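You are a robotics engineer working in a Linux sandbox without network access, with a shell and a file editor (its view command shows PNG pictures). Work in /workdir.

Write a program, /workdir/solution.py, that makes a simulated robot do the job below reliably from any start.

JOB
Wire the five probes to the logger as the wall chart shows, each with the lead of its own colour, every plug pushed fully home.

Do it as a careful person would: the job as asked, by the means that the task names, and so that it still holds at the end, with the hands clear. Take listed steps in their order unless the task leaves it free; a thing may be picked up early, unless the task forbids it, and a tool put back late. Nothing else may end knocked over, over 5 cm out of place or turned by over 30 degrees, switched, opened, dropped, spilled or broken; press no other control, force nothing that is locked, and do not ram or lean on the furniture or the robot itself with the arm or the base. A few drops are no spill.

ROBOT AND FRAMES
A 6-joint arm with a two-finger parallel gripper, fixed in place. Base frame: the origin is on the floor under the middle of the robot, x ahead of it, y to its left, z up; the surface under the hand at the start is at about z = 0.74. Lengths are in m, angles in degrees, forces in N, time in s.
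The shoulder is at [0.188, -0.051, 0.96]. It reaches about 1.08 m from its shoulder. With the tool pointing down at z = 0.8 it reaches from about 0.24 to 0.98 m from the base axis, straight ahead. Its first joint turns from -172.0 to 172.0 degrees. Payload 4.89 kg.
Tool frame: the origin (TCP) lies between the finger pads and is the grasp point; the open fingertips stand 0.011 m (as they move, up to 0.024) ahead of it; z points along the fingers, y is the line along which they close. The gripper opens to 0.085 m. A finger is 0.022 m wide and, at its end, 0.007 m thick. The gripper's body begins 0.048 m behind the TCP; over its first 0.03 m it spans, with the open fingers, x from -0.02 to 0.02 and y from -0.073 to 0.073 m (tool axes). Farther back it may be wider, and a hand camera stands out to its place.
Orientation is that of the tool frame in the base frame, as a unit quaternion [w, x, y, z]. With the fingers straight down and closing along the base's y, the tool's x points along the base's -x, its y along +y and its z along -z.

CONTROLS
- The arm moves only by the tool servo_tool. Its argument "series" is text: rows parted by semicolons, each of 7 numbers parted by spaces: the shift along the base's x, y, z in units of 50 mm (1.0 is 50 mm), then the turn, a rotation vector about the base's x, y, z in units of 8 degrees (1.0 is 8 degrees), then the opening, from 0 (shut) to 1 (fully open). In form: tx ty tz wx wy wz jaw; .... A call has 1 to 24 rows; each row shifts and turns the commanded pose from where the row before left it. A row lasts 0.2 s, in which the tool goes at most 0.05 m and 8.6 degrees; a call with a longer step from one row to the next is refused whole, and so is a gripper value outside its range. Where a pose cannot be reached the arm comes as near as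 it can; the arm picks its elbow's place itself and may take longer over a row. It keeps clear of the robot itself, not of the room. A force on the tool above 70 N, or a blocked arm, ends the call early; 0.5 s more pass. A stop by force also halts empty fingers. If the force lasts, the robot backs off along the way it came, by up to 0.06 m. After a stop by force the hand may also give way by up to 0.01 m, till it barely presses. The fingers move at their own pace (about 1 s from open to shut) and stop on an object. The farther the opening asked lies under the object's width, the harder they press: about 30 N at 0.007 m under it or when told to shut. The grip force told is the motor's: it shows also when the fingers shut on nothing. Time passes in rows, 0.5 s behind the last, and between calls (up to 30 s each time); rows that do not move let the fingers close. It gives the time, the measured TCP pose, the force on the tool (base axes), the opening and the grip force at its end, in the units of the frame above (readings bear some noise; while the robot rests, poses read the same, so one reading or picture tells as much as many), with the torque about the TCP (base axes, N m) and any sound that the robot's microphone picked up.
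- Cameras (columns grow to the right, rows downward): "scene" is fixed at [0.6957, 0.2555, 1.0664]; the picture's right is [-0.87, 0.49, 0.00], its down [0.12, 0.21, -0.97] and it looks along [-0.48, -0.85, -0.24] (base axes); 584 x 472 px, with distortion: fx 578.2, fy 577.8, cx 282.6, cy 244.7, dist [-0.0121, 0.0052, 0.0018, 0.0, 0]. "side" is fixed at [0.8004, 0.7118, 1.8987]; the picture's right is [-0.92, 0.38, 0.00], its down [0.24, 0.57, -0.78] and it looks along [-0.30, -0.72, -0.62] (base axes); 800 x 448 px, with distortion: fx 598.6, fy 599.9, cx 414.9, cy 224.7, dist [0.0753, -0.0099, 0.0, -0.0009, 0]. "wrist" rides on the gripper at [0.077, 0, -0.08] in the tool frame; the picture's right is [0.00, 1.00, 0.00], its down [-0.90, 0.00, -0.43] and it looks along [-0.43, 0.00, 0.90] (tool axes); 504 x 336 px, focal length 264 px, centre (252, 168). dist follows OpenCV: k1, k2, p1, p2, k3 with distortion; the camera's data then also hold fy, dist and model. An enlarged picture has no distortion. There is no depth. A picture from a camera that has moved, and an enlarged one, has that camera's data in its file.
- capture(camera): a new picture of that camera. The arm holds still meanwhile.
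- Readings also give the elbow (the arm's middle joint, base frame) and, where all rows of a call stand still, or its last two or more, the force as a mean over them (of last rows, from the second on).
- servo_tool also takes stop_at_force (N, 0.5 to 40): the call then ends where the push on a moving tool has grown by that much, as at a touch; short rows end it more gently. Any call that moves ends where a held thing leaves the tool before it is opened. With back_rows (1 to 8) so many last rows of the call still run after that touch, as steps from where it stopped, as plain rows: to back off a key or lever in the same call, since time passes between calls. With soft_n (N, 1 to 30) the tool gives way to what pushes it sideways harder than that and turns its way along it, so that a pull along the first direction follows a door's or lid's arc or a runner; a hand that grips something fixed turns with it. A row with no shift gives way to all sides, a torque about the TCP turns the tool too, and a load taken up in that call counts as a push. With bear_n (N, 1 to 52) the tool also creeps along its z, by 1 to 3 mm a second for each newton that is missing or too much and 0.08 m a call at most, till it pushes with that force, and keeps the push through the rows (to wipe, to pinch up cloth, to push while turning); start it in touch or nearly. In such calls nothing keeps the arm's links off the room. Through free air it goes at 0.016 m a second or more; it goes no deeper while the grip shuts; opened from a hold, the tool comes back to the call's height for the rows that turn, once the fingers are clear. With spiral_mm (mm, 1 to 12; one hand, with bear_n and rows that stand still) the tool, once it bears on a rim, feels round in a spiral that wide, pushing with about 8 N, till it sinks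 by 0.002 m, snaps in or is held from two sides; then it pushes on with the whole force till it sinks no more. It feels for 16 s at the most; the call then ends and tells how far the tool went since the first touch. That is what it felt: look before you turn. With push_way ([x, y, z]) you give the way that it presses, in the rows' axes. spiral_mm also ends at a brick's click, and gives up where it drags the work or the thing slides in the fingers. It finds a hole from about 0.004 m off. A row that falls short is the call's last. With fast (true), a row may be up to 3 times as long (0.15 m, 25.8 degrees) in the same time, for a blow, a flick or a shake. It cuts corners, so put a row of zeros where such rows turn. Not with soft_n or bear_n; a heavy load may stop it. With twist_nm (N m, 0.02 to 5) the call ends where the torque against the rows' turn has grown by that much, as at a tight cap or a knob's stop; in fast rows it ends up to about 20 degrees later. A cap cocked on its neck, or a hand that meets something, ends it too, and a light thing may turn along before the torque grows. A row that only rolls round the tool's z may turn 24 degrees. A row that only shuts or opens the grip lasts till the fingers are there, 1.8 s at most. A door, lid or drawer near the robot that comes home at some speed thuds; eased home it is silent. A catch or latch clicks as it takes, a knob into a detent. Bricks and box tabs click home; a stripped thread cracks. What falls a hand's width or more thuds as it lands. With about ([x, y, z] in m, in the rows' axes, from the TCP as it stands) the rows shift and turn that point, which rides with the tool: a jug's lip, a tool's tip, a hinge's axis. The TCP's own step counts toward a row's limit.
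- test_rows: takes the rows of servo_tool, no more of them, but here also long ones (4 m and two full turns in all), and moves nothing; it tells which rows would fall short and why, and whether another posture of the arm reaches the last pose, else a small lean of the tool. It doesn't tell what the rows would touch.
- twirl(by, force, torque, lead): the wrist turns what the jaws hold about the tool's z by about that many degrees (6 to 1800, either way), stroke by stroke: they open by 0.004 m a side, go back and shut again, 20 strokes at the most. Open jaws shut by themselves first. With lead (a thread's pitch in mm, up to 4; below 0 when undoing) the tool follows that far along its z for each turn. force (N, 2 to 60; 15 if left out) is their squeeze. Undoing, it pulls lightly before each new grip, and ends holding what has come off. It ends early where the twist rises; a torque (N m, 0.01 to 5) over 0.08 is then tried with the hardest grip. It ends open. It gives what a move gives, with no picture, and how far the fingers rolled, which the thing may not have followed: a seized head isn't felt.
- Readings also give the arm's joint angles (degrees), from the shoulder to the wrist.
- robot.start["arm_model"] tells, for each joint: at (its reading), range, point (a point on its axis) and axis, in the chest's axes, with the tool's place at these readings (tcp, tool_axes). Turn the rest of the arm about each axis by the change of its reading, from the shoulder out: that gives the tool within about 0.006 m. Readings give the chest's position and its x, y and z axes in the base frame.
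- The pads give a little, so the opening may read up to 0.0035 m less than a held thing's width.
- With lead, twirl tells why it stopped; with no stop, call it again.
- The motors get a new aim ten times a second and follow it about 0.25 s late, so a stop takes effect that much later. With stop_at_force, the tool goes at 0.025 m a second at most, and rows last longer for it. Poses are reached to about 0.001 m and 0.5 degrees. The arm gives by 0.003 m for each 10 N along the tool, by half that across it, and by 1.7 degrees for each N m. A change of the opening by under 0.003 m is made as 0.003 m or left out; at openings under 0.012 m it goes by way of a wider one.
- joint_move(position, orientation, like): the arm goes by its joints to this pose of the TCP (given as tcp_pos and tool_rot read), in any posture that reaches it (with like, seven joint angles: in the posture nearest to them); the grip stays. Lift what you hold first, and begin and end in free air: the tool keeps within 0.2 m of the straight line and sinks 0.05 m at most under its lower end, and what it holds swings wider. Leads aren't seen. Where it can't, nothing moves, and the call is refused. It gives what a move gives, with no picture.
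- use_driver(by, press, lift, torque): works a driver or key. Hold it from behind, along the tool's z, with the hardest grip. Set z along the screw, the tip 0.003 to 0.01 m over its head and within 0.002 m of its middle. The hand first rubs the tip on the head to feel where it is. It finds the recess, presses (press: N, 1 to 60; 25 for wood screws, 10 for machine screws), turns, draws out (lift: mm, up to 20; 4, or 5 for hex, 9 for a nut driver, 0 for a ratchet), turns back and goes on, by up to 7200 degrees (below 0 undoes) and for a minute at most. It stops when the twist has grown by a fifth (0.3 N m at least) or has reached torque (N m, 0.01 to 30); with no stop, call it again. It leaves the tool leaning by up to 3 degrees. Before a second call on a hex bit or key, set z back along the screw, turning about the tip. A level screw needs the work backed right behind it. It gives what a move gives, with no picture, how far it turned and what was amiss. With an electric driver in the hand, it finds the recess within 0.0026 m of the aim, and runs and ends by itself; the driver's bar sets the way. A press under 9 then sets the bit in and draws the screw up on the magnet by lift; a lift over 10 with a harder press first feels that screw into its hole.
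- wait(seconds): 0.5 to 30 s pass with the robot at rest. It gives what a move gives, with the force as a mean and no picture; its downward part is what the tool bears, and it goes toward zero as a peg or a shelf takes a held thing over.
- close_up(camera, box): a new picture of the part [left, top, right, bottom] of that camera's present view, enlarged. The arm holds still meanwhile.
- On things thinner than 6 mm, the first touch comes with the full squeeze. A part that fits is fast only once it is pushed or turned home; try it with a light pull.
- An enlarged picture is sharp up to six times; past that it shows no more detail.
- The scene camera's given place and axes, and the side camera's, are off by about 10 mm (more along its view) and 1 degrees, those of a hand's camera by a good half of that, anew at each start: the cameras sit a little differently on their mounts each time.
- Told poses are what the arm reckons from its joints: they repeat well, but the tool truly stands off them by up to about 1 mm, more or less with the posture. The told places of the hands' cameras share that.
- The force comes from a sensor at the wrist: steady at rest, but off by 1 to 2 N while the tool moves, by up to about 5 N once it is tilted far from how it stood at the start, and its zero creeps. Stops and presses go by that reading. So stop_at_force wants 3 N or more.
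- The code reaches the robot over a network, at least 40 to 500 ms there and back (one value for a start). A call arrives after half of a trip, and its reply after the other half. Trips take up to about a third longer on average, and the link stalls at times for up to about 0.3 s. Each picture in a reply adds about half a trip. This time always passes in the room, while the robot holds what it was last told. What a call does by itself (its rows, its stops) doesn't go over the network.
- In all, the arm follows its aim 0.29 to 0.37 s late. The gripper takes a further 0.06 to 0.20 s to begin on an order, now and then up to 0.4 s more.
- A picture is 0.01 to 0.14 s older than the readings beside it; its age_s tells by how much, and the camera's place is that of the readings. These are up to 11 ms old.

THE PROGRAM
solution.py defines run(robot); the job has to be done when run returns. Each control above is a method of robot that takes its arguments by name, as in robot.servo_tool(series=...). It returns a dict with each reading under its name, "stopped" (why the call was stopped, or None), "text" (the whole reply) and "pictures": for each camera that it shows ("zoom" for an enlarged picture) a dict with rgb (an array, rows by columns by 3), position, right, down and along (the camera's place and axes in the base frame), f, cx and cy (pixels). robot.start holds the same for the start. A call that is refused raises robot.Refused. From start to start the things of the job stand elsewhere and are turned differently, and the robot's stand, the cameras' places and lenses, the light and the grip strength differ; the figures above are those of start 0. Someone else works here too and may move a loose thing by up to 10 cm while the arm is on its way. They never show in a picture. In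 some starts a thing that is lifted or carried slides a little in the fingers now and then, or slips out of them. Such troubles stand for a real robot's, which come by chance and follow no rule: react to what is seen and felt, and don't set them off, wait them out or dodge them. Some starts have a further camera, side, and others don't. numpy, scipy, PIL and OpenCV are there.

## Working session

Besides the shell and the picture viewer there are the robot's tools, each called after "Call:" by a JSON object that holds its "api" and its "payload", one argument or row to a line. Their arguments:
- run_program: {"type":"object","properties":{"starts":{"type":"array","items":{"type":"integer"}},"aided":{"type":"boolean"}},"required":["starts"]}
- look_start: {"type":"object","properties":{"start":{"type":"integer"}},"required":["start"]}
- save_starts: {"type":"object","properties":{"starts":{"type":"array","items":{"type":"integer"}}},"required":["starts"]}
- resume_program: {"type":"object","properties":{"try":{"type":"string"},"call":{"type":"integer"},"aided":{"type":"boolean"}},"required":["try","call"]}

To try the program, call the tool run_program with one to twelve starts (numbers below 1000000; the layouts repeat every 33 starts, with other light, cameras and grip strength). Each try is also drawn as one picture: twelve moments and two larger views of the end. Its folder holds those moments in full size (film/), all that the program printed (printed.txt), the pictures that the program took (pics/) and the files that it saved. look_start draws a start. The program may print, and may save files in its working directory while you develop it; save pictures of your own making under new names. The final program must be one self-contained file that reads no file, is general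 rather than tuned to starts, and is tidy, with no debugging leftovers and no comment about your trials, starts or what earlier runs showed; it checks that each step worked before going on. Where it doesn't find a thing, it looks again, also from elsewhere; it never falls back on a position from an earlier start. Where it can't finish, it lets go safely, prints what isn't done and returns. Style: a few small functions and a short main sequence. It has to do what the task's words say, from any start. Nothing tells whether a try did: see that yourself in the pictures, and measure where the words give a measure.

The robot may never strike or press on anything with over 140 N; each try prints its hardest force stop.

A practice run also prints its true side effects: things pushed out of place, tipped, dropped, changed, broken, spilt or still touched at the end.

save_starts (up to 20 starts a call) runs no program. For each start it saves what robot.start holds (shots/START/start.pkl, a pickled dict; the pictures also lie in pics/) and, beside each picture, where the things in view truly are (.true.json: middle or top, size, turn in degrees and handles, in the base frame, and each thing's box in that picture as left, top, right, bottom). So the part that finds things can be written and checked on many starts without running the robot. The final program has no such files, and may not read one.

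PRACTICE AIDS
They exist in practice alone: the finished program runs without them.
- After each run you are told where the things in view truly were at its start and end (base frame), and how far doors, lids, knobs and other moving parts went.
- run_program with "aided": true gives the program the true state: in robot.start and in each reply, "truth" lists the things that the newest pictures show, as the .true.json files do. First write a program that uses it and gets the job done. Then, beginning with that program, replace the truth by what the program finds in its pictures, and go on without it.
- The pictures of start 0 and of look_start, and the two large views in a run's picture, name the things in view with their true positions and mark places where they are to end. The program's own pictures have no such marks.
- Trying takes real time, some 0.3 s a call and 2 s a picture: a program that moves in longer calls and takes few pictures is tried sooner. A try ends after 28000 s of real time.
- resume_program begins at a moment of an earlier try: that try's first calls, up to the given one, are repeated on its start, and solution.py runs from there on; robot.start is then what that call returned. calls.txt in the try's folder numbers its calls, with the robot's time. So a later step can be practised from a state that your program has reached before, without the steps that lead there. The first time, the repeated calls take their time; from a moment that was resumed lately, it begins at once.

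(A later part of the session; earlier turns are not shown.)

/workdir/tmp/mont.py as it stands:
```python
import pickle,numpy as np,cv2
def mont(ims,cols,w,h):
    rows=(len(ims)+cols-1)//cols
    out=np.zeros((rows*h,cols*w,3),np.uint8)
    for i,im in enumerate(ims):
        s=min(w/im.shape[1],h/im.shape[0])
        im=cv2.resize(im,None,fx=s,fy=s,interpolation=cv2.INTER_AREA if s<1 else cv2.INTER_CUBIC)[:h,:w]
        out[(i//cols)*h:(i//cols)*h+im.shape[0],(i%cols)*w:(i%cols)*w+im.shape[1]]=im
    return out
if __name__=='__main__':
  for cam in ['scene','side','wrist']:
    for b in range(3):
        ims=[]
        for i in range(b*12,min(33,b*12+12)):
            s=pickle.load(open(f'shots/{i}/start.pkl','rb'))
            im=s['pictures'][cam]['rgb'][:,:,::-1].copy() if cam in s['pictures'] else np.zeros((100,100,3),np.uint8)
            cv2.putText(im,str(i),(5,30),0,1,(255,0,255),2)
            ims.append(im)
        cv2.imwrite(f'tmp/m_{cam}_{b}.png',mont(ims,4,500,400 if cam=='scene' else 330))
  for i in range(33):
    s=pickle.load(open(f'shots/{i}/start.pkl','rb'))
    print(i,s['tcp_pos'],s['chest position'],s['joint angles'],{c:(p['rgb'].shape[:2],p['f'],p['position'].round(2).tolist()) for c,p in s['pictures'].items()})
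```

```bash
cd /workdir && cmp solution.py tmp/final_v069.py && echo same && wc -l solution.py && ls runs | grep '^069' && cat tmp/m.py && for d in runs/069_start*; do ls $d/pics/*zoom.png | sort | tail -2; done
```

```text
same
960 solution.py
069_start232
069_start233
069_start235
069_start236
069_start240
069_start244
069_start248
069_start251
069_start256
069_start257
069_start259
069_start261
import sys,cv2,glob
sys.path.insert(0,'/workdir/tmp')
from mont import mont
# usage: m.py out cols w h files...
out,cols,w,h=sys.argv[1],int(sys.argv[2]),int(sys.argv[3]),int(sys.argv[4])
ims=[]
for f in sys.argv[5:]:
    im=cv2.imread(f)
    cv2.putText(im,f.split('/')[-1][:-4],(3,14),0,0.5,(255,0,255),1)
    ims.append(im)
cv2.imwrite(out,mont(ims,cols,w,h))
runs/069_start232/pics/599_zoom.png
runs/069_start232/pics/601_zoom.png
runs/069_start233/pics/405_zoom.png
runs/069_start233/pics/407_zoom.png
runs/069_start235/pics/485_zoom.png
runs/069_start235/pics/487_zoom.png
runs/069_start236/pics/484_zoom.png
runs/069_start236/pics/486_zoom.png
runs/069_start240/pics/468_zoom.png
runs/069_start240/pics/470_zoom.png
runs/069_start244/pics/506_zoom.png
runs/069_start244/pics/508_zoom.png
runs/069_start248/pics/585_zoom.png
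runs/069_start248/pics/587_zoom.png
runs/069_start251/pics/504_zoom.png
runs/069_start251/pics/506_zoom.png
runs/069_start256/pics/491_zoom.png
runs/069_start256/pics/493_zoom.png
runs/069_start257/pics/406_zoom.png
runs/069_start257/pics/408_zoom.png
runs/069_start259/pics/441_zoom.png
runs/069_start259/pics/443_zoom.png
runs/069_start261/pics/445_zoom.png
runs/069_start261/pics/447_zoom.png
```

```bash
cd /workdir && A=""; for s in 232 233 235 236 240 244; do A="$A $(ls runs/069_start$s/pics/*zoom.png | sort | tail -2)"; done; python3 tmp/m.py tmp/a.png 4 480 320 $A; B=""; for s in 248 251 256 257 259 261; do B="$B $(ls runs/069_start$s/pics/*zoom.png | sort | tail -2)"; done; python3 tmp/m.py tmp/b.png 4 480 320 $B; ls runs/069_start232; cat runs/069_start*/printed.txt
```

```text
calls.txt
film
film.png
pics
printed.txt
solution.py
All ten plugs are home.
All ten plugs are home.
All ten plugs are home.
All ten plugs are home.
All ten plugs are home.
All ten plugs are home.
All ten plugs are home.
All ten plugs are home.
All ten plugs are home.
All ten plugs are home.
All ten plugs are home.
All ten plugs are home.
```

View /workdir/tmp/a.png

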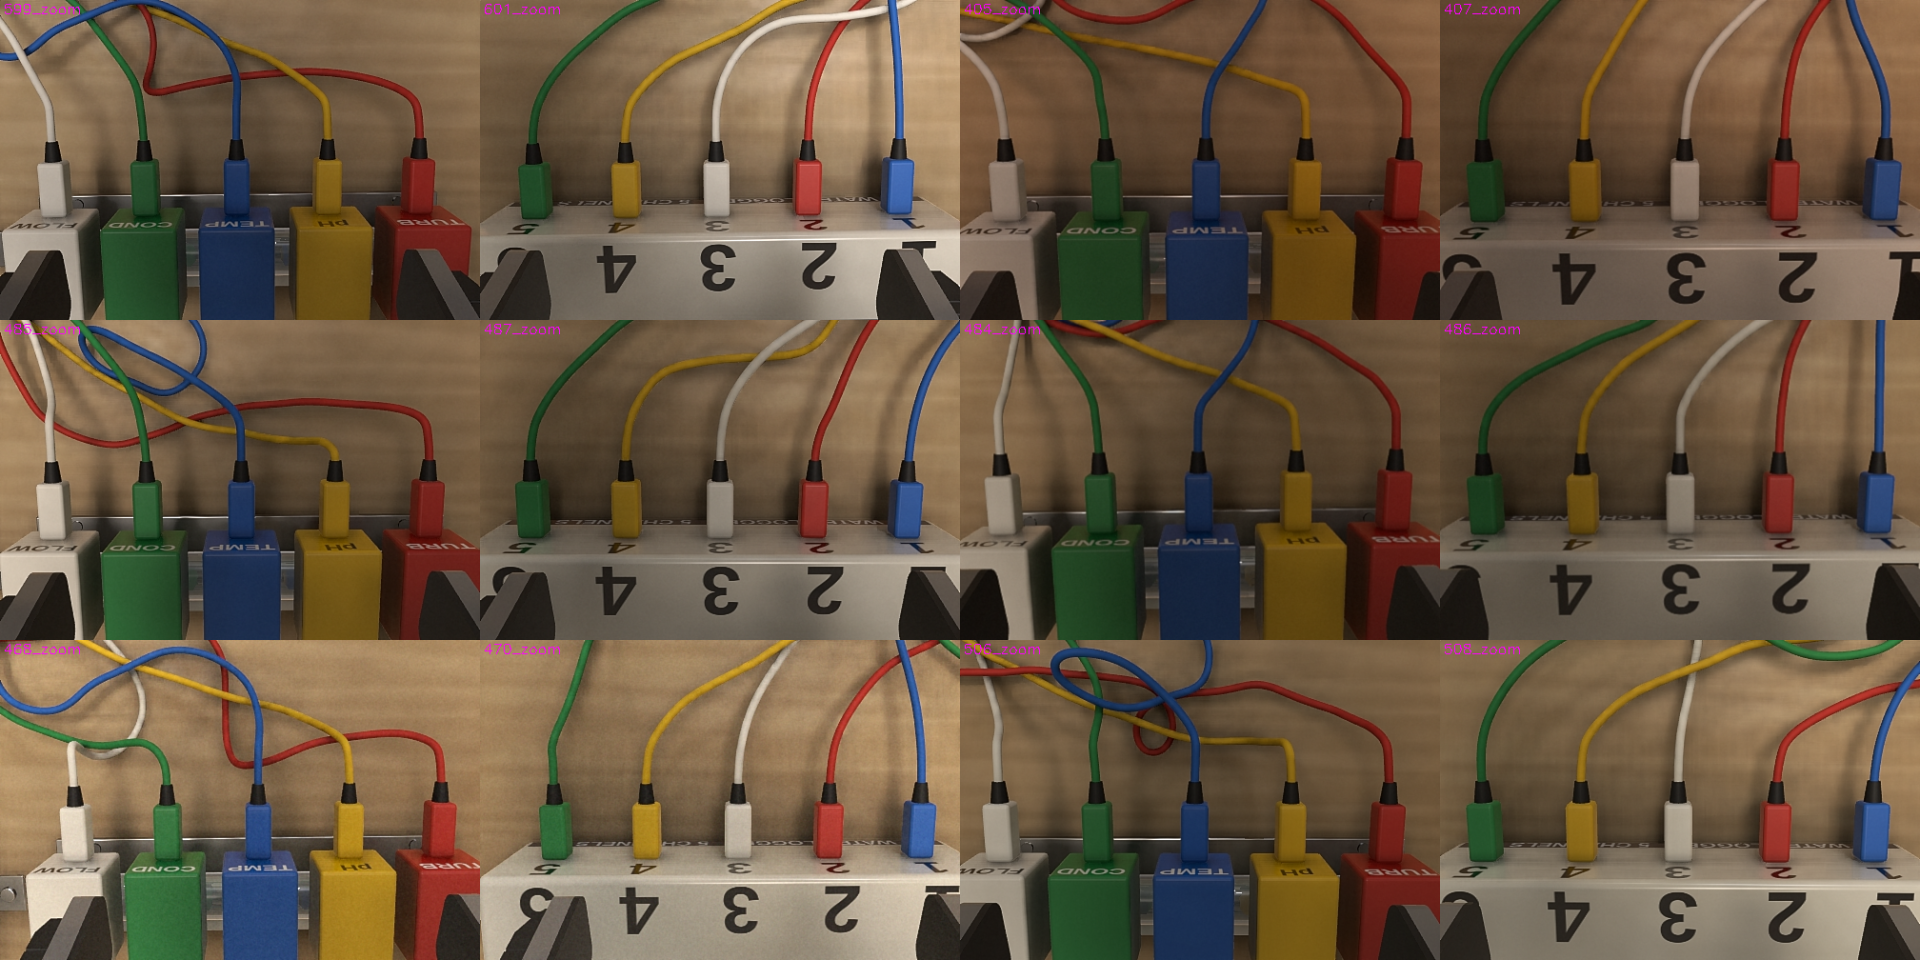

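View /workdir/tmp/b.png

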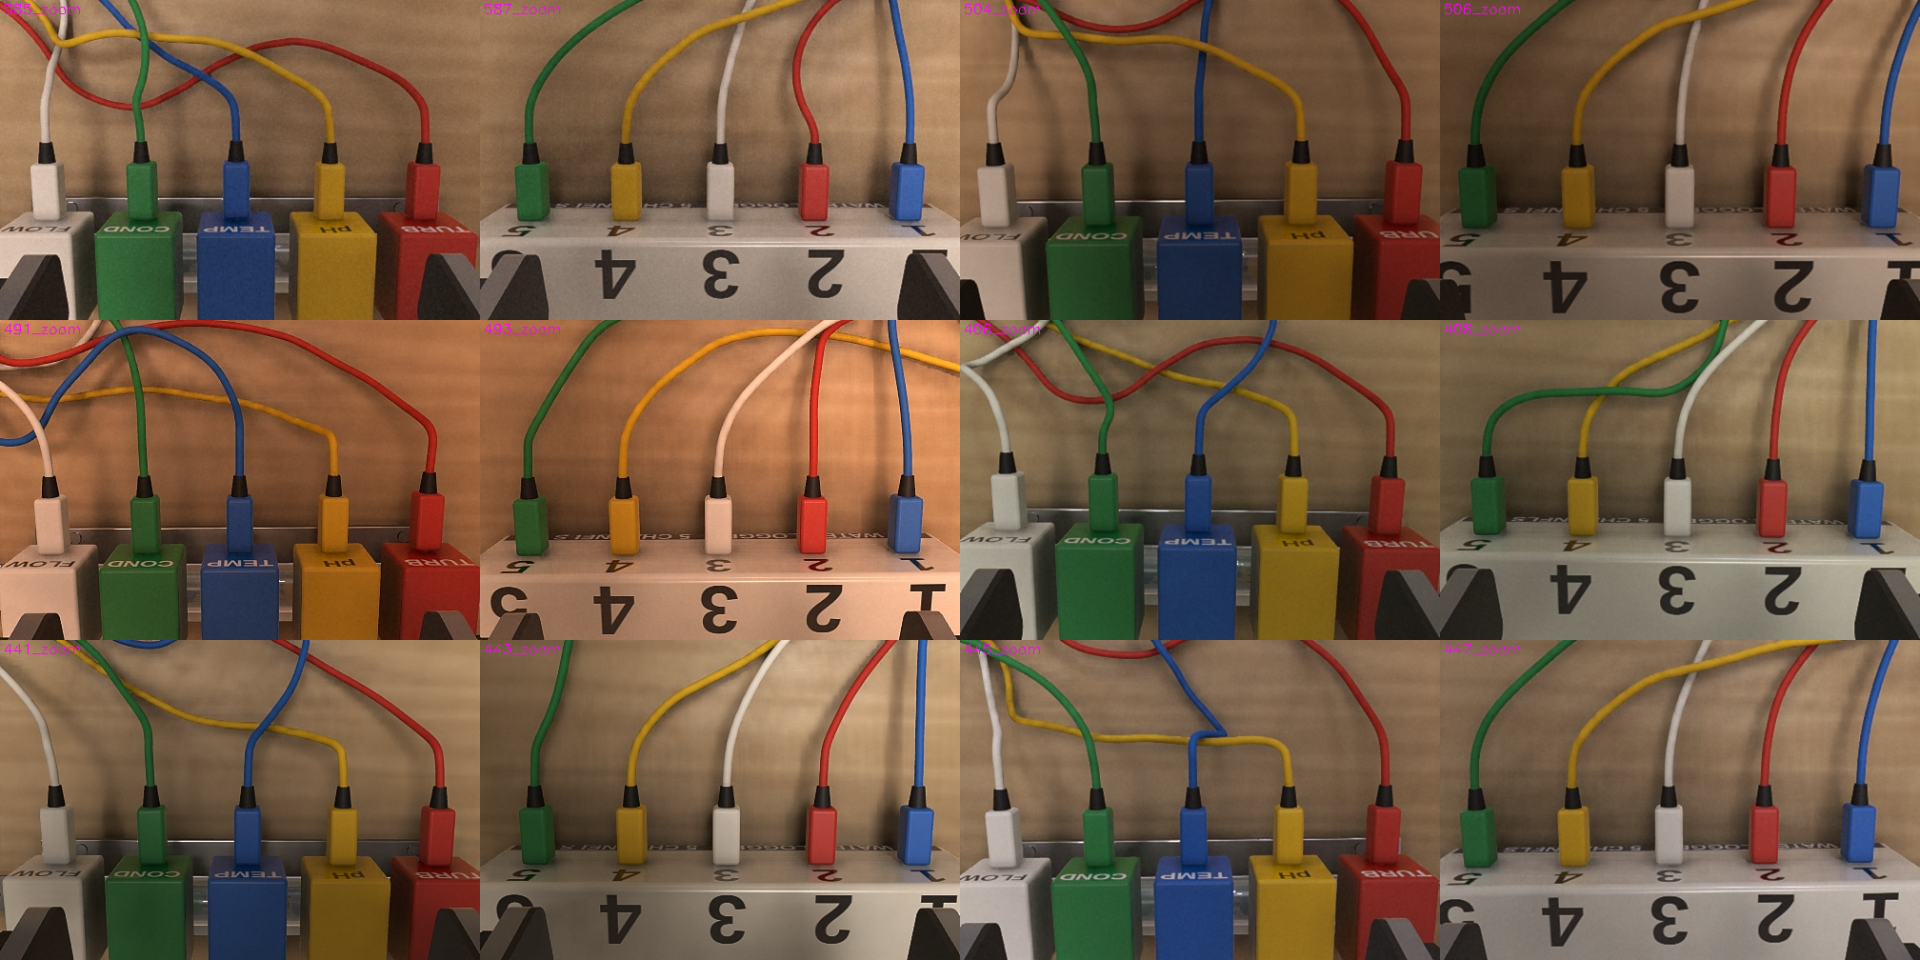

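```bash
cd /workdir && head -c 1500 runs/069_start232/calls.txt; echo; echo ----; for d in runs/069_start*; do echo $d $(wc -l < $d/calls.txt) $(tail -1 $d/calls.txt | cut -c1-100); done; echo ----; cat runs/069_start*/calls.txt | grep -i -E 'left|thud|slip|drop|stop' | sed -E 's/[-0-9.]+//g' | cut -c1-160 | sort | uniq -c | sort -rn | head -20
```

```text
1 2.5 s servo_tool
2 7.7 s servo_tool
3 7.9 s capture
4 9.7 s servo_tool
5 9.9 s close_up
6 11.9 s servo_tool
7 12.1 s close_up
8 14.0 s servo_tool
9 14.2 s close_up
10 16.2 s servo_tool
11 16.4 s close_up
12 19.3 s servo_tool
13 19.5 s close_up
14 21.4 s servo_tool
15 21.6 s close_up
16 23.7 s servo_tool
17 23.9 s close_up
18 25.8 s servo_tool
19 26.0 s close_up
20 29.4 s servo_tool
21 29.6 s close_up
22 30.0 s close_up
23 30.3 s close_up
24 30.7 s close_up
25 31.0 s close_up
26 43.8 s servo_tool
27 44.8 s servo_tool
28 45.0 s capture
29 47.7 s servo_tool
30 47.9 s capture
31 50.5 s servo_tool
32 50.7 s capture
33 52.2 s test_rows
34 52.4 s test_rows
35 56.2 s servo_tool
36 56.5 s capture
37 56.9 s test_rows
38 57.1 s test_rows
39 58.1 s servo_tool
40 62.5 s servo_tool
41 63.9 s servo_tool
42 64.9 s servo_tool
43 66.3 s servo_tool
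44 72.0 s servo_tool
45 79.8 s servo_tool
46 81.5 s servo_tool
47 92.6 s servo_tool
48 97.3 s servo_tool
49 102.9 s servo_tool
50 105.5 s servo_tool
51 108.1 s servo_tool
52 111.5 s servo_tool
53 113.1 s servo_tool
54 115.7 s servo_tool
55 116.7 s servo_tool
56 117.7 s servo_tool
57 118.7 s servo_tool
58 123.6 s servo_tool
59 127.6 s servo_tool
60 129.2 s servo_tool
61 130.8 s servo_tool
62 132.7 s servo_tool
63 142.3 s servo_tool
64 144.1 s servo_tool
65 144.3 s capture
66 147.0 s servo_tool
67 147.2 s capture
68 149.9 s servo_tool
69 150.1 s capture
70 151.8 s test_rows
71 152.0 s test_rows
72 155.4 s servo_tool
73 155.6 s capture
74 156.1 s test
----
runs/069_start232 545 545 1332.2 s close_up
runs/069_start233 356 356 938.9 s close_up
runs/069_start235 436 436 1075.7 s close_up
runs/069_start236 434 434 1030.9 s close_up
runs/069_start240 421 421 967.9 s close_up
runs/069_start244 457 457 1095.3 s close_up
runs/069_start248 536 536 1182.6 s close_up
runs/069_start251 457 457 1075.6 s close_up
runs/069_start256 441 441 1048.0 s close_up
runs/069_start257 360 360 892.0 s close_up
runs/069_start259 393 393 1059.7 s close_up
runs/069_start261 397 397 1044.5 s close_up
----
```

```bash
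cd /workdir && sed -n 560,960p solution.py
```

```text
        return distinct([p for p in fits if p.score > 0.36 and not self.bench.hides(p.at - 0.02 * way(p.heading), self.view.eye)])

    def stretches(self, colour):
        """Straight pieces of a lead's cable with bare table on both sides."""
        found = []
        for spot in self.spots(self.cables[colour], 0.006):
            poses = np.array([(*spot, angle) for angle in np.radians(np.arange(0, 180, 5))])
            scores = (self.mean(self.cables[colour], poses, (-0.018, 0.018, -0.0008, 0.0008))
                      - 3 * self.mean(self.clutter, poses, (-0.014, 0.014, 0.006, 0.014), (-0.014, 0.014, -0.014, -0.006)))
            found += [self.piece(colour, CABLE, poses[scores.argmax()] + (0, 0, turn), scores.max()) for turn in (0, np.pi)]
        return [piece for piece in found if piece.score > 0.45]


def distinct(plugs):
    """The best of each group of finds that are the same plug, best first."""
    kept = []
    for plug in sorted(plugs, key=lambda p: -p.score):
        if all(np.linalg.norm(plug.at - other.at) > 0.014 for other in kept):
            kept.append(plug)
    return kept


class Grasp(namedtuple("Grasp", "piece at heading tilt lean opening")):
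    @property
    def angles(self):
        return self.heading, self.tilt, self.lean


def grasp_of(arm, piece, tilt=0, lean=0):
    """A grasp of a plug's body, or of a cable, by its sides."""
    heading = arm.unwound(piece.at, piece.heading, 172)
    raised = 0.008 * np.sin(np.radians([tilt, abs(lean)])).sum() - 0.002
    tips = piece.at + (tilt / 7000 - 0.004) * way(heading) + raised * UP
    return Grasp(piece, tips - FINGERTIP * attitude(heading, tilt, lean)[:, 2], heading, tilt, lean, piece.width + 0.011)


def has_room(bench, grasp, least):
    """Whether the hand and its camera can come down to a grasp."""
    hand = [(x * wide, y * (span + grasp.opening / 2), FINGERTIP - up)
            for up, wide, span in HAND for x in (-1, 0, 1) for y in np.linspace(-1, 1, 9)]
    hand += list(CAMERA + list(itertools.product((-0.018, 0.018), repeat=3)))
    hand = grasp.at + hand @ attitude(*grasp.angles).T
    return all(bench.gap(hand + up * UP) > least for up in (0, 0.02, 0.04, 0.06))


def reachable(arm, grasp):
    return all(arm.reaches(at, *grasp.angles) for at in (grasp.at, level(grasp.at, TRAVEL)))


def first_grasp(arm, bench, pieces, least):
    """The most upright grasp that has room, of the first piece that has one."""
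    grasps = (grasp_of(arm, piece, tilt, lean) for piece in pieces
              for lean in ((0, 13, -13) if piece.width == BODY else (0,)) for tilt in (0, 10, 20, 30))
    return next((grasp for grasp in grasps if has_room(bench, grasp, least) and reachable(arm, grasp)), None)


def nearest(pieces, point):
    return sorted(pieces, key=lambda piece: np.linalg.norm((piece.at - point)[:2]))


def look_closer(arm, bench, pieces):
    """Goes above the first piece that can be grasped and gives the grasp as it is seen from there, or None."""
    grasp = first_grasp(arm, bench, pieces, 0.007)
    if not grasp:
        return None
    arm.opening, piece = OPENING, grasp.piece
    arm.move(level(grasp.at, TRAVEL), *grasp.angles)
    right, ahead, _ = bench.local(piece.at)
    plan = Plan(arm.look(), bench, (right - 0.09, right + 0.09), (ahead - 0.09, ahead + 0.09), 0.0005)
    seen, within = (plan.plugs(piece.colour), 0.025) if piece.width == BODY else (plan.stretches(piece.colour), 0.05)
    same = [p for p in nearest(seen, piece.at) if np.linalg.norm(p.at - piece.at) < within and abs(wrap(p.heading - piece.heading)) < 40]
    return first_grasp(arm, bench, same, 0.003)


def come_down(arm, grasp):
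    """Brings the open fingers round a piece; False if they land on something, such as a cable lying across a plug."""
    arm.opening = grasp.opening
    arm.move(level(grasp.at, max(arm.at[2] - TABLE, TRAVEL)), *grasp.angles)
    if not arm.creep(grasp.at + 0.012 * UP):
        return False
    unloaded = arm.force
    arm.settle(grasp.at, *grasp.angles)
    short, load = np.linalg.norm(arm.at - grasp.at), np.linalg.norm(arm.force - unloaded)
    return short < 0.006 if grasp.piece.width == CABLE else short < 0.002 and load < 4


def take(arm, grasp):
    """Comes down, grips and tells whether the fingers hold something of the right width."""
    if come_down(arm, grasp):
        arm.grip(0)
        least, most = GRIPS[grasp.piece.width]
        if least < arm.width < most:
            return True
    let_go(arm, grasp.opening)
    return False


def let_go(arm, opening=OPENING):
    arm.grip(opening)
    arm.creep(arm.at + 0.02 * UP, force=15)
    arm.rise()


def bare_spots(bench, plans, goal, colour):
    """Places on the table for a plug, those that are bare and near goal first."""
    spots = []
    for plan in plans:
        poses = np.mgrid[plan.corner[0] + 0.07:plan.corner[0] + 0.38:0.02, -0.24:-0.11:0.02, 0:1].reshape(3, -1).T
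        others = plan.clutter * (1 - cv2.dilate(plan.cables[colour], np.ones((5, 5))))
        litter = plan.mean(others, poses, (-0.05, 0.05, -0.05, 0.05), (-0.03, 0.03, -0.03, 0.03))
        spots += [(bench.place(*pose), share) for pose, share in zip(poses, litter) if -0.22 < pose[0] < 0.4]
    return [at for at, share in sorted(spots, key=lambda spot: np.linalg.norm((spot[0] - goal)[:2]) + 2.5 * spot[1])]


def set_down(arm, bench, plans, grasp, tail=np.zeros(3)):
    """Lifts what is held till the plug that lies at tail from it is free, and lays that plug on a bare place."""
    low, high = (grasp.at - grasp.piece.at)[2] + grasp.piece.width / 2 + 0.001, 0.06 + 1.2 * np.linalg.norm(tail)
    ends = [grasp._replace(at=level(spot - tail, low), heading=arm.heading, lean=0) for spot in bare_spots(bench, plans, arm.at + tail, grasp.piece.colour)]
    ends = [end for end in ends if has_room(bench, end, 0.015) and bench.margin(end.at) > 0.04]
    end = next((end.at for end in ends[:30:2] if reachable(arm, end)), level(grasp.at, low))
    for to in (level(0.85 * arm.at + 0.15 * end, max(high, arm.at[2] - TABLE)), level(end + tail / 2, high), end + 0.03 * UP):
        arm.creep(to, None, grasp.tilt, force=5)
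    arm.creep(level(arm.at, low), step=0.005, force=5)
    let_go(arm, grasp.opening)


def hoist(arm, bench, plans, socket):
    """Lifts the held plug till its whole lead hangs free of the others, and lays the far plug on a bare place."""
    goal = bench.place(min(bench.local(socket.at)[0] + 0.32, 0.3), -0.2, 0)
    spot = next(spot for spot in bare_spots(bench, plans, goal, socket.colour) if np.linalg.norm(spot - socket.at) < 0.41)
    top, left = level(spot - 0.05 * bench.right, HOIST), bench.heading + 90
    right, ahead, _ = bench.local(arm.at)
    height, tilt = (0.33, -45) if right < 0.38 else (0.17, 0)
    route = [(bench.place(right, np.clip(-0.1, ahead - 0.02, ahead + 0.02), 0.15), None, None),
             (bench.place(np.clip(right, -0.12, 0.38), -0.16, height), left, tilt),
             (bench.place(np.clip(right, -0.05, 0.28), -0.16, HOIST), left, -45), (top, left, -45), (top - 0.12 * UP, left, -45)]
    if arm.follow(route, force=5):
        right = bench.local(top)[0]
        arm.move(bench.place(right - 0.22, -0.15, 0.36), left, -20, step=0.03)
        arm.move(bench.place(max(right - 0.36, -0.2), -0.13, 0.15), left, 0, step=0.03)
        arm.move(level(socket.at - 0.08 * bench.ahead, TRAVEL), bench.heading, step=0.03)


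def carry(arm, bench, grasp, before):
    """Brings the held plug round the devices to a place before its socket; False if it snags or slips out."""
    above = level(before - 0.035 * bench.ahead, 0.11)
    route = [(above, bench.heading, grasp.tilt), (before, bench.heading, grasp.tilt)]
    if arm.at[2] < TABLE + 0.1:
        right, ahead = bench.local(0.85 * arm.at + 0.15 * above)[0], bench.local(arm.at)[1]
        route = [(arm.at + 0.03 * UP, None, None), (bench.place(right, min(ahead, -0.09), 0.11), None, None)] + route
    return arm.follow(route, force=6) and np.linalg.norm(arm.at - before) < 0.005


def push(arm, bench):
    """Pushes the held plug on, takes the load off again and tells whether it snapped in."""
    arm.creep(arm.at + 0.026 * bench.ahead, step=0.0015, force=40)
    snapped = "snap" in arm.reply.get("heard", "")
    for _ in range(6):
        if arm.force @ bench.ahead < -6:
            arm.move(arm.at - 0.003 * bench.ahead)
    return snapped


def reseat(arm, bench, socket, out):
    """Grips a plug in its socket, by the boot if it can, and pushes it; False if there is none."""
    for width, back in ((BOOT, LENGTH + 0.009), (BODY, LENGTH / 2 + 0.004)):
        if take(arm, grasp_of(arm, Piece(socket.colour, width, socket.at - (back + out) * bench.ahead, bench.heading))):
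            push(arm, bench)
            let_go(arm)
            return True
    return False


def unplug(arm, bench, socket, out=0.0):
    """Draws a plug out of its socket and straight back; gives the grasp, or None."""
    grasp = grasp_of(arm, Piece(socket.colour, BODY, socket.at - (LENGTH / 2 + out) * bench.ahead, bench.heading))
    if not take(arm, grasp):
        return None
    drawn = arm.creep(arm.at - 0.035 * bench.ahead, step=0.003, force=40) and arm.holds()
    if not drawn:
        let_go(arm)
        return None
    socket.filled = False
    arm.creep(arm.at - 0.12 * bench.ahead, force=4)
    return grasp


def feel_in(arm, bench, socket, tip, tilt):
    """Feels for the hole with a tip given in the tool's frame and pushes, at other slopes if the pin binds; False if it stays out."""
    def tip_offset():
        return bench.axes @ (arm.at + arm.axes @ tip - socket.at)

    entered = False
    for slope in (2, 9, -4, -8, 15):
        arm.settle(socket.at - 0.004 * bench.ahead - attitude(bench.heading, tilt + slope) @ tip, bench.heading, tilt + slope)
        felt = arm.rows([STILL] * 3, bear_n=12, spiral_mm=6, push_way=bench.ahead.tolist()) or ""
        _, depth, high = tip_offset()
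        if "sank" in felt and depth > PIN / 2 and abs(high) < 0.0045 and arm.holds():
            socket.filled = push(arm, bench)
            if socket.filled or tip_offset()[1] > PIN:
                return True
        arm.creep(arm.at - (max(tip_offset()[1], 0) + 0.008) * bench.ahead, step=0.005, force=20)
        if depth > 0.002:
            entered, tip = True, tip - arm.axes.T @ (high * UP)
        if not (entered and arm.holds()):
            break
    arm.creep(arm.at - 0.02 * bench.ahead)
    return False


def insert(arm, bench, grasp, socket):
    """Carries the held plug to its socket, pushes it in and lets go; False if it never got into the hole."""
    pin = grasp.piece.at + (LENGTH / 2 + PIN) * way(grasp.heading) + max(arm.width - BODY, 0) / 2 * UP
    tip = attitude(*grasp.angles).T @ (pin - grasp.at)
    before = socket.at - 0.008 * bench.ahead - attitude(bench.heading, grasp.tilt) @ tip
    if not (carry(arm, bench, grasp, before) and feel_in(arm, bench, socket, tip, grasp.tilt)):
        return False
    let_go(arm)
    socket.filled = socket.filled or reseat(arm, bench, socket, 0.005)
    return True


def stands_out(view, bench, socket, res=0.0002):
    """How far a socket's plug, straight or askew, stands out from home, by where its black boot begins; None if none is seen."""
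    outs = np.arange(-0.009, 0.02, res)
    for aside in (0, -0.002, 0.002, -0.004, 0.004):
        strip = view.sample(grid(socket.at + 0.004 * UP - LENGTH * bench.ahead, bench.right, -bench.ahead, aside + np.array([-0.001, 0, 0.001]), outs))
        drop = np.convolve(np.log(strip.max(2).mean(1) + 8), np.repeat((-0.04, 0.04), 25), "valid")
        out = outs[25 + drop.argmax()]
        if drop.max() > 0.55 and out > -HOME:
            return out
    return None


def inspect(arm, bench):
    """The filled sockets whose plugs are not seen fully home, with how far they stand out."""
    doubtful = {}
    for row in (bench.probes, bench.ports):
        arm.rise()
        arm.opening = WIDE
        arm.aim(row[2] - LENGTH * bench.ahead, bench.heading, -15, 0.24)
        view = arm.look([126, 84, 378, 252])
        for socket in bench.sockets:
            if socket.filled and np.linalg.norm(socket.at - row[2]) < 2.5 * PITCH:
                out = stands_out(view, bench, socket)
                if out > HOME if out is not None else not socket.mended:
                    doubtful[socket] = out or 0.0
    return doubtful


class Socket:
    def __init__(self, colour, name, at):
        self.colour, self.name, self.at, self.filled, self.mended = colour, name, at, False, 0


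class Lead:
    """A lead's two sockets, its failed tries in a row and how often it has been laid out anew."""

    def __init__(self, colour, bench, port):
        self.colour, self.misses, self.freed = colour, 0, 0
        self.sockets = [Socket(colour, f"the {colour} probe", bench.probes[COLOURS.index(colour)]),
                        Socket(colour, f"port {port}", bench.ports[port - 1])]

    def empty(self):
        return [socket for socket in self.sockets if not socket.filled]


def scan(arm, bench, shift):
    """Plans of the whole table; shift picks other viewpoints."""
    aside, ahead = ((0, -0.125), (-0.07, -0.07), (0.05, -0.17))[shift % 3]
    stops, plans = [-0.17 + aside, 0.13 + aside, 0.43 + aside], []
    for across in stops if bench.local(arm.at)[0] < stops[1] else stops[::-1]:
        (arm.move if plans else arm.leave)(bench.place(across, ahead, 0.3), bench.heading, -12)
        plans.append(Plan(arm.look(), bench, (across - 0.22, across + 0.22), (FRONT - 0.03, WALL - 0.02), 0.001))
    return plans


def loose_plugs(bench, plans, lead):
    """A lead's plugs that lie on the table, the one that lies freer first."""
    plugs = distinct([plug for plan in plans for plug in plan.plugs(lead.colour) if lead.colour != "white" or bench.margin(plug.at) > 0.01])
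    return sorted(plugs[:len(lead.empty())], key=lambda plug: plug.crossed - plug.score - 2 * min(bench.gap(plug.at), 0.1))


def haul(arm, bench, plans, lead, plugs):
    """Pinches a lead's cable near a plug that cannot be grasped, or is not seen, and lays that end elsewhere."""
    cable = [piece for plan in plans for piece in plan.stretches(lead.colour) if bench.margin(piece.at) > 0]
    if plugs:
        plug = plugs[lead.freed % len(plugs)]
        cable = nearest(cable, plug.at - 0.055 * way(plug.heading))
    else:
        cable = nearest(cable, next((s for s in lead.sockets if s.filled), lead.sockets[0]).at)[::-1]
    skip = lead.freed // 2 * 6 % max(len(cable), 1)
    grasp = look_closer(arm, bench, cable[skip:] + cable[:skip])
    if grasp and take(arm, grasp):
        tail = plug.at - grasp.piece.at if plugs else 0.1 * unit(grasp.at - bench.origin)
        set_down(arm, bench, plans, grasp, tail * [1, 1, 0])


def plug_in(arm, bench, plans, socket, grasp, first=False):
    """Puts the held plug into a socket, or else lays it down; tells whether it went in."""
    if first:
        hoist(arm, bench, plans, socket)
    if not insert(arm, bench, grasp, socket):
        if arm.width > CABLE / 2:
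            set_down(arm, bench, plans, grasp)
        else:
            let_go(arm)
    return socket.filled


def lay_anew(arm, bench, plans, lead, plugs):
    """Frees a lead's loose end: by hoisting the lead again by the plug that is in, or by its cable."""
    filled = [socket for socket in lead.sockets if socket.filled]
    grasp = unplug(arm, bench, filled[0]) if filled and lead.freed % 2 == 0 else None
    if grasp:
        plug_in(arm, bench, plans, lead.sockets[0], grasp, first=True)
    else:
        haul(arm, bench, plans, lead, plugs)
    lead.misses, lead.freed = 0, lead.freed + 1


def rank(bench, lead, plugs):
    """A half-wired lead comes first, then those that lie before the devices; one that resists waits for the others."""
    waits = lead.freed // 5 + (lead.freed > 0 and lead.misses >= 2 and len(lead.empty()) == 2)
    middles = [bench.local(plug.at - 0.1 * way(plug.heading)) for plug in plugs]
    remoteness = min((np.hypot(4 * (right - np.clip(right, -0.05, 0.35)), ahead) for right, ahead, _ in middles), default=0)
    return len(lead.empty()) + 2 * waits + min(remoteness, 0.9)


def lies_free(lead, plug):
    """Whether a plug has no cable beside it, or is seen whole and belongs to a lead that has been laid on top."""
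    on_top = lead.freed or len(lead.empty()) == 1
    return plug.crossed < 0.08 or on_top and plug.score > 0.85 - 0.15 * lead.freed


def wire_one(arm, bench, leads, turn):
    """Looks the table over and plugs in, or at least frees, one plug."""
    plans = scan(arm, bench, turn if any(lead.misses for lead in leads) else 0)
    plugs = {lead: loose_plugs(bench, plans, lead) for lead in leads}
    lead = min(leads, key=lambda lead: rank(bench, lead, plugs[lead]))
    grasps = (look_closer(arm, bench, [plug]) for plug in plugs[lead][::-1 if lead.misses else 1] if lead.misses < 2)
    grasp = next((grasp for grasp in grasps if grasp and lies_free(lead, grasp.piece)), None)
    if grasp and take(arm, grasp) and plug_in(arm, bench, plans, lead.empty()[0], grasp, first=len(lead.empty()) == 2):
        lead.misses = lead.freed = 0
        for other in leads:
            other.misses = min(other.misses, 1)
    elif grasp or not (lead.misses or len(plugs[lead]) == 2) or lead.freed and lead.misses == 1:
        lead.misses += 1
    else:
        lay_anew(arm, bench, plans, lead, plugs[lead])


def mend(arm, bench, socket, out):
    """Pushes a plug that is not home; if it stays far out it is drawn and put in anew, which drops a cable caught on its pin."""
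    socket.mended += 1
    if socket.mended % 2 or out < 1.5 * HOME:
        socket.filled = reseat(arm, bench, socket, out) or out > 0
    else:
        plans = scan(arm, bench, 0)
        grasp = unplug(arm, bench, socket, out)
        if grasp:
            plug_in(arm, bench, plans, socket, grasp)


def wire_all(arm, bench, leads):
    """Fills the sockets and checks them; gives those that are not right."""
    for turn in range(CYCLES):
        if any(lead.empty() for lead in leads):
            wire_one(arm, bench, [lead for lead in leads if lead.empty()], turn)
            continue
        doubtful = inspect(arm, bench)
        worst = min(doubtful, key=lambda socket: socket.mended, default=None)
        if not worst or worst.mended == 5:
            return list(doubtful)
        mend(arm, bench, worst, doubtful[worst])
    return [socket for lead in leads for socket in lead.empty()] + list(inspect(arm, bench))


def give_up(arm):
    """Lowers what the hand holds till it touches, lets go and takes the hand up."""
    if arm.opening == 0 and arm.width > CABLE / 4:
        arm.creep(level(arm.at, 0.03), None, 0, force=5)
        let_go(arm)
    arm.rise()


def run(robot):
    arm, leads = Arm(robot), []
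    try:
        arm.unfold()
        bench = survey(arm)
        leads = [Lead(colour, bench, port) for colour, port in read_chart(arm, bench).items()]
        bench.sockets = [socket for lead in leads for socket in lead.sockets]
        undone = wire_all(arm, bench, leads)
    except (Failure, robot.Refused) as trouble:
        print(f"Stopped: {trouble}")
        give_up(arm)
        undone = [socket for lead in leads for socket in lead.empty()]
        print("Not done: " + (", ".join(socket.name for socket in undone) or "the wiring and its check"))
        return
    print("Not done: " + ", ".join(socket.name for socket in undone) if undone else "All ten plugs are home.")
```

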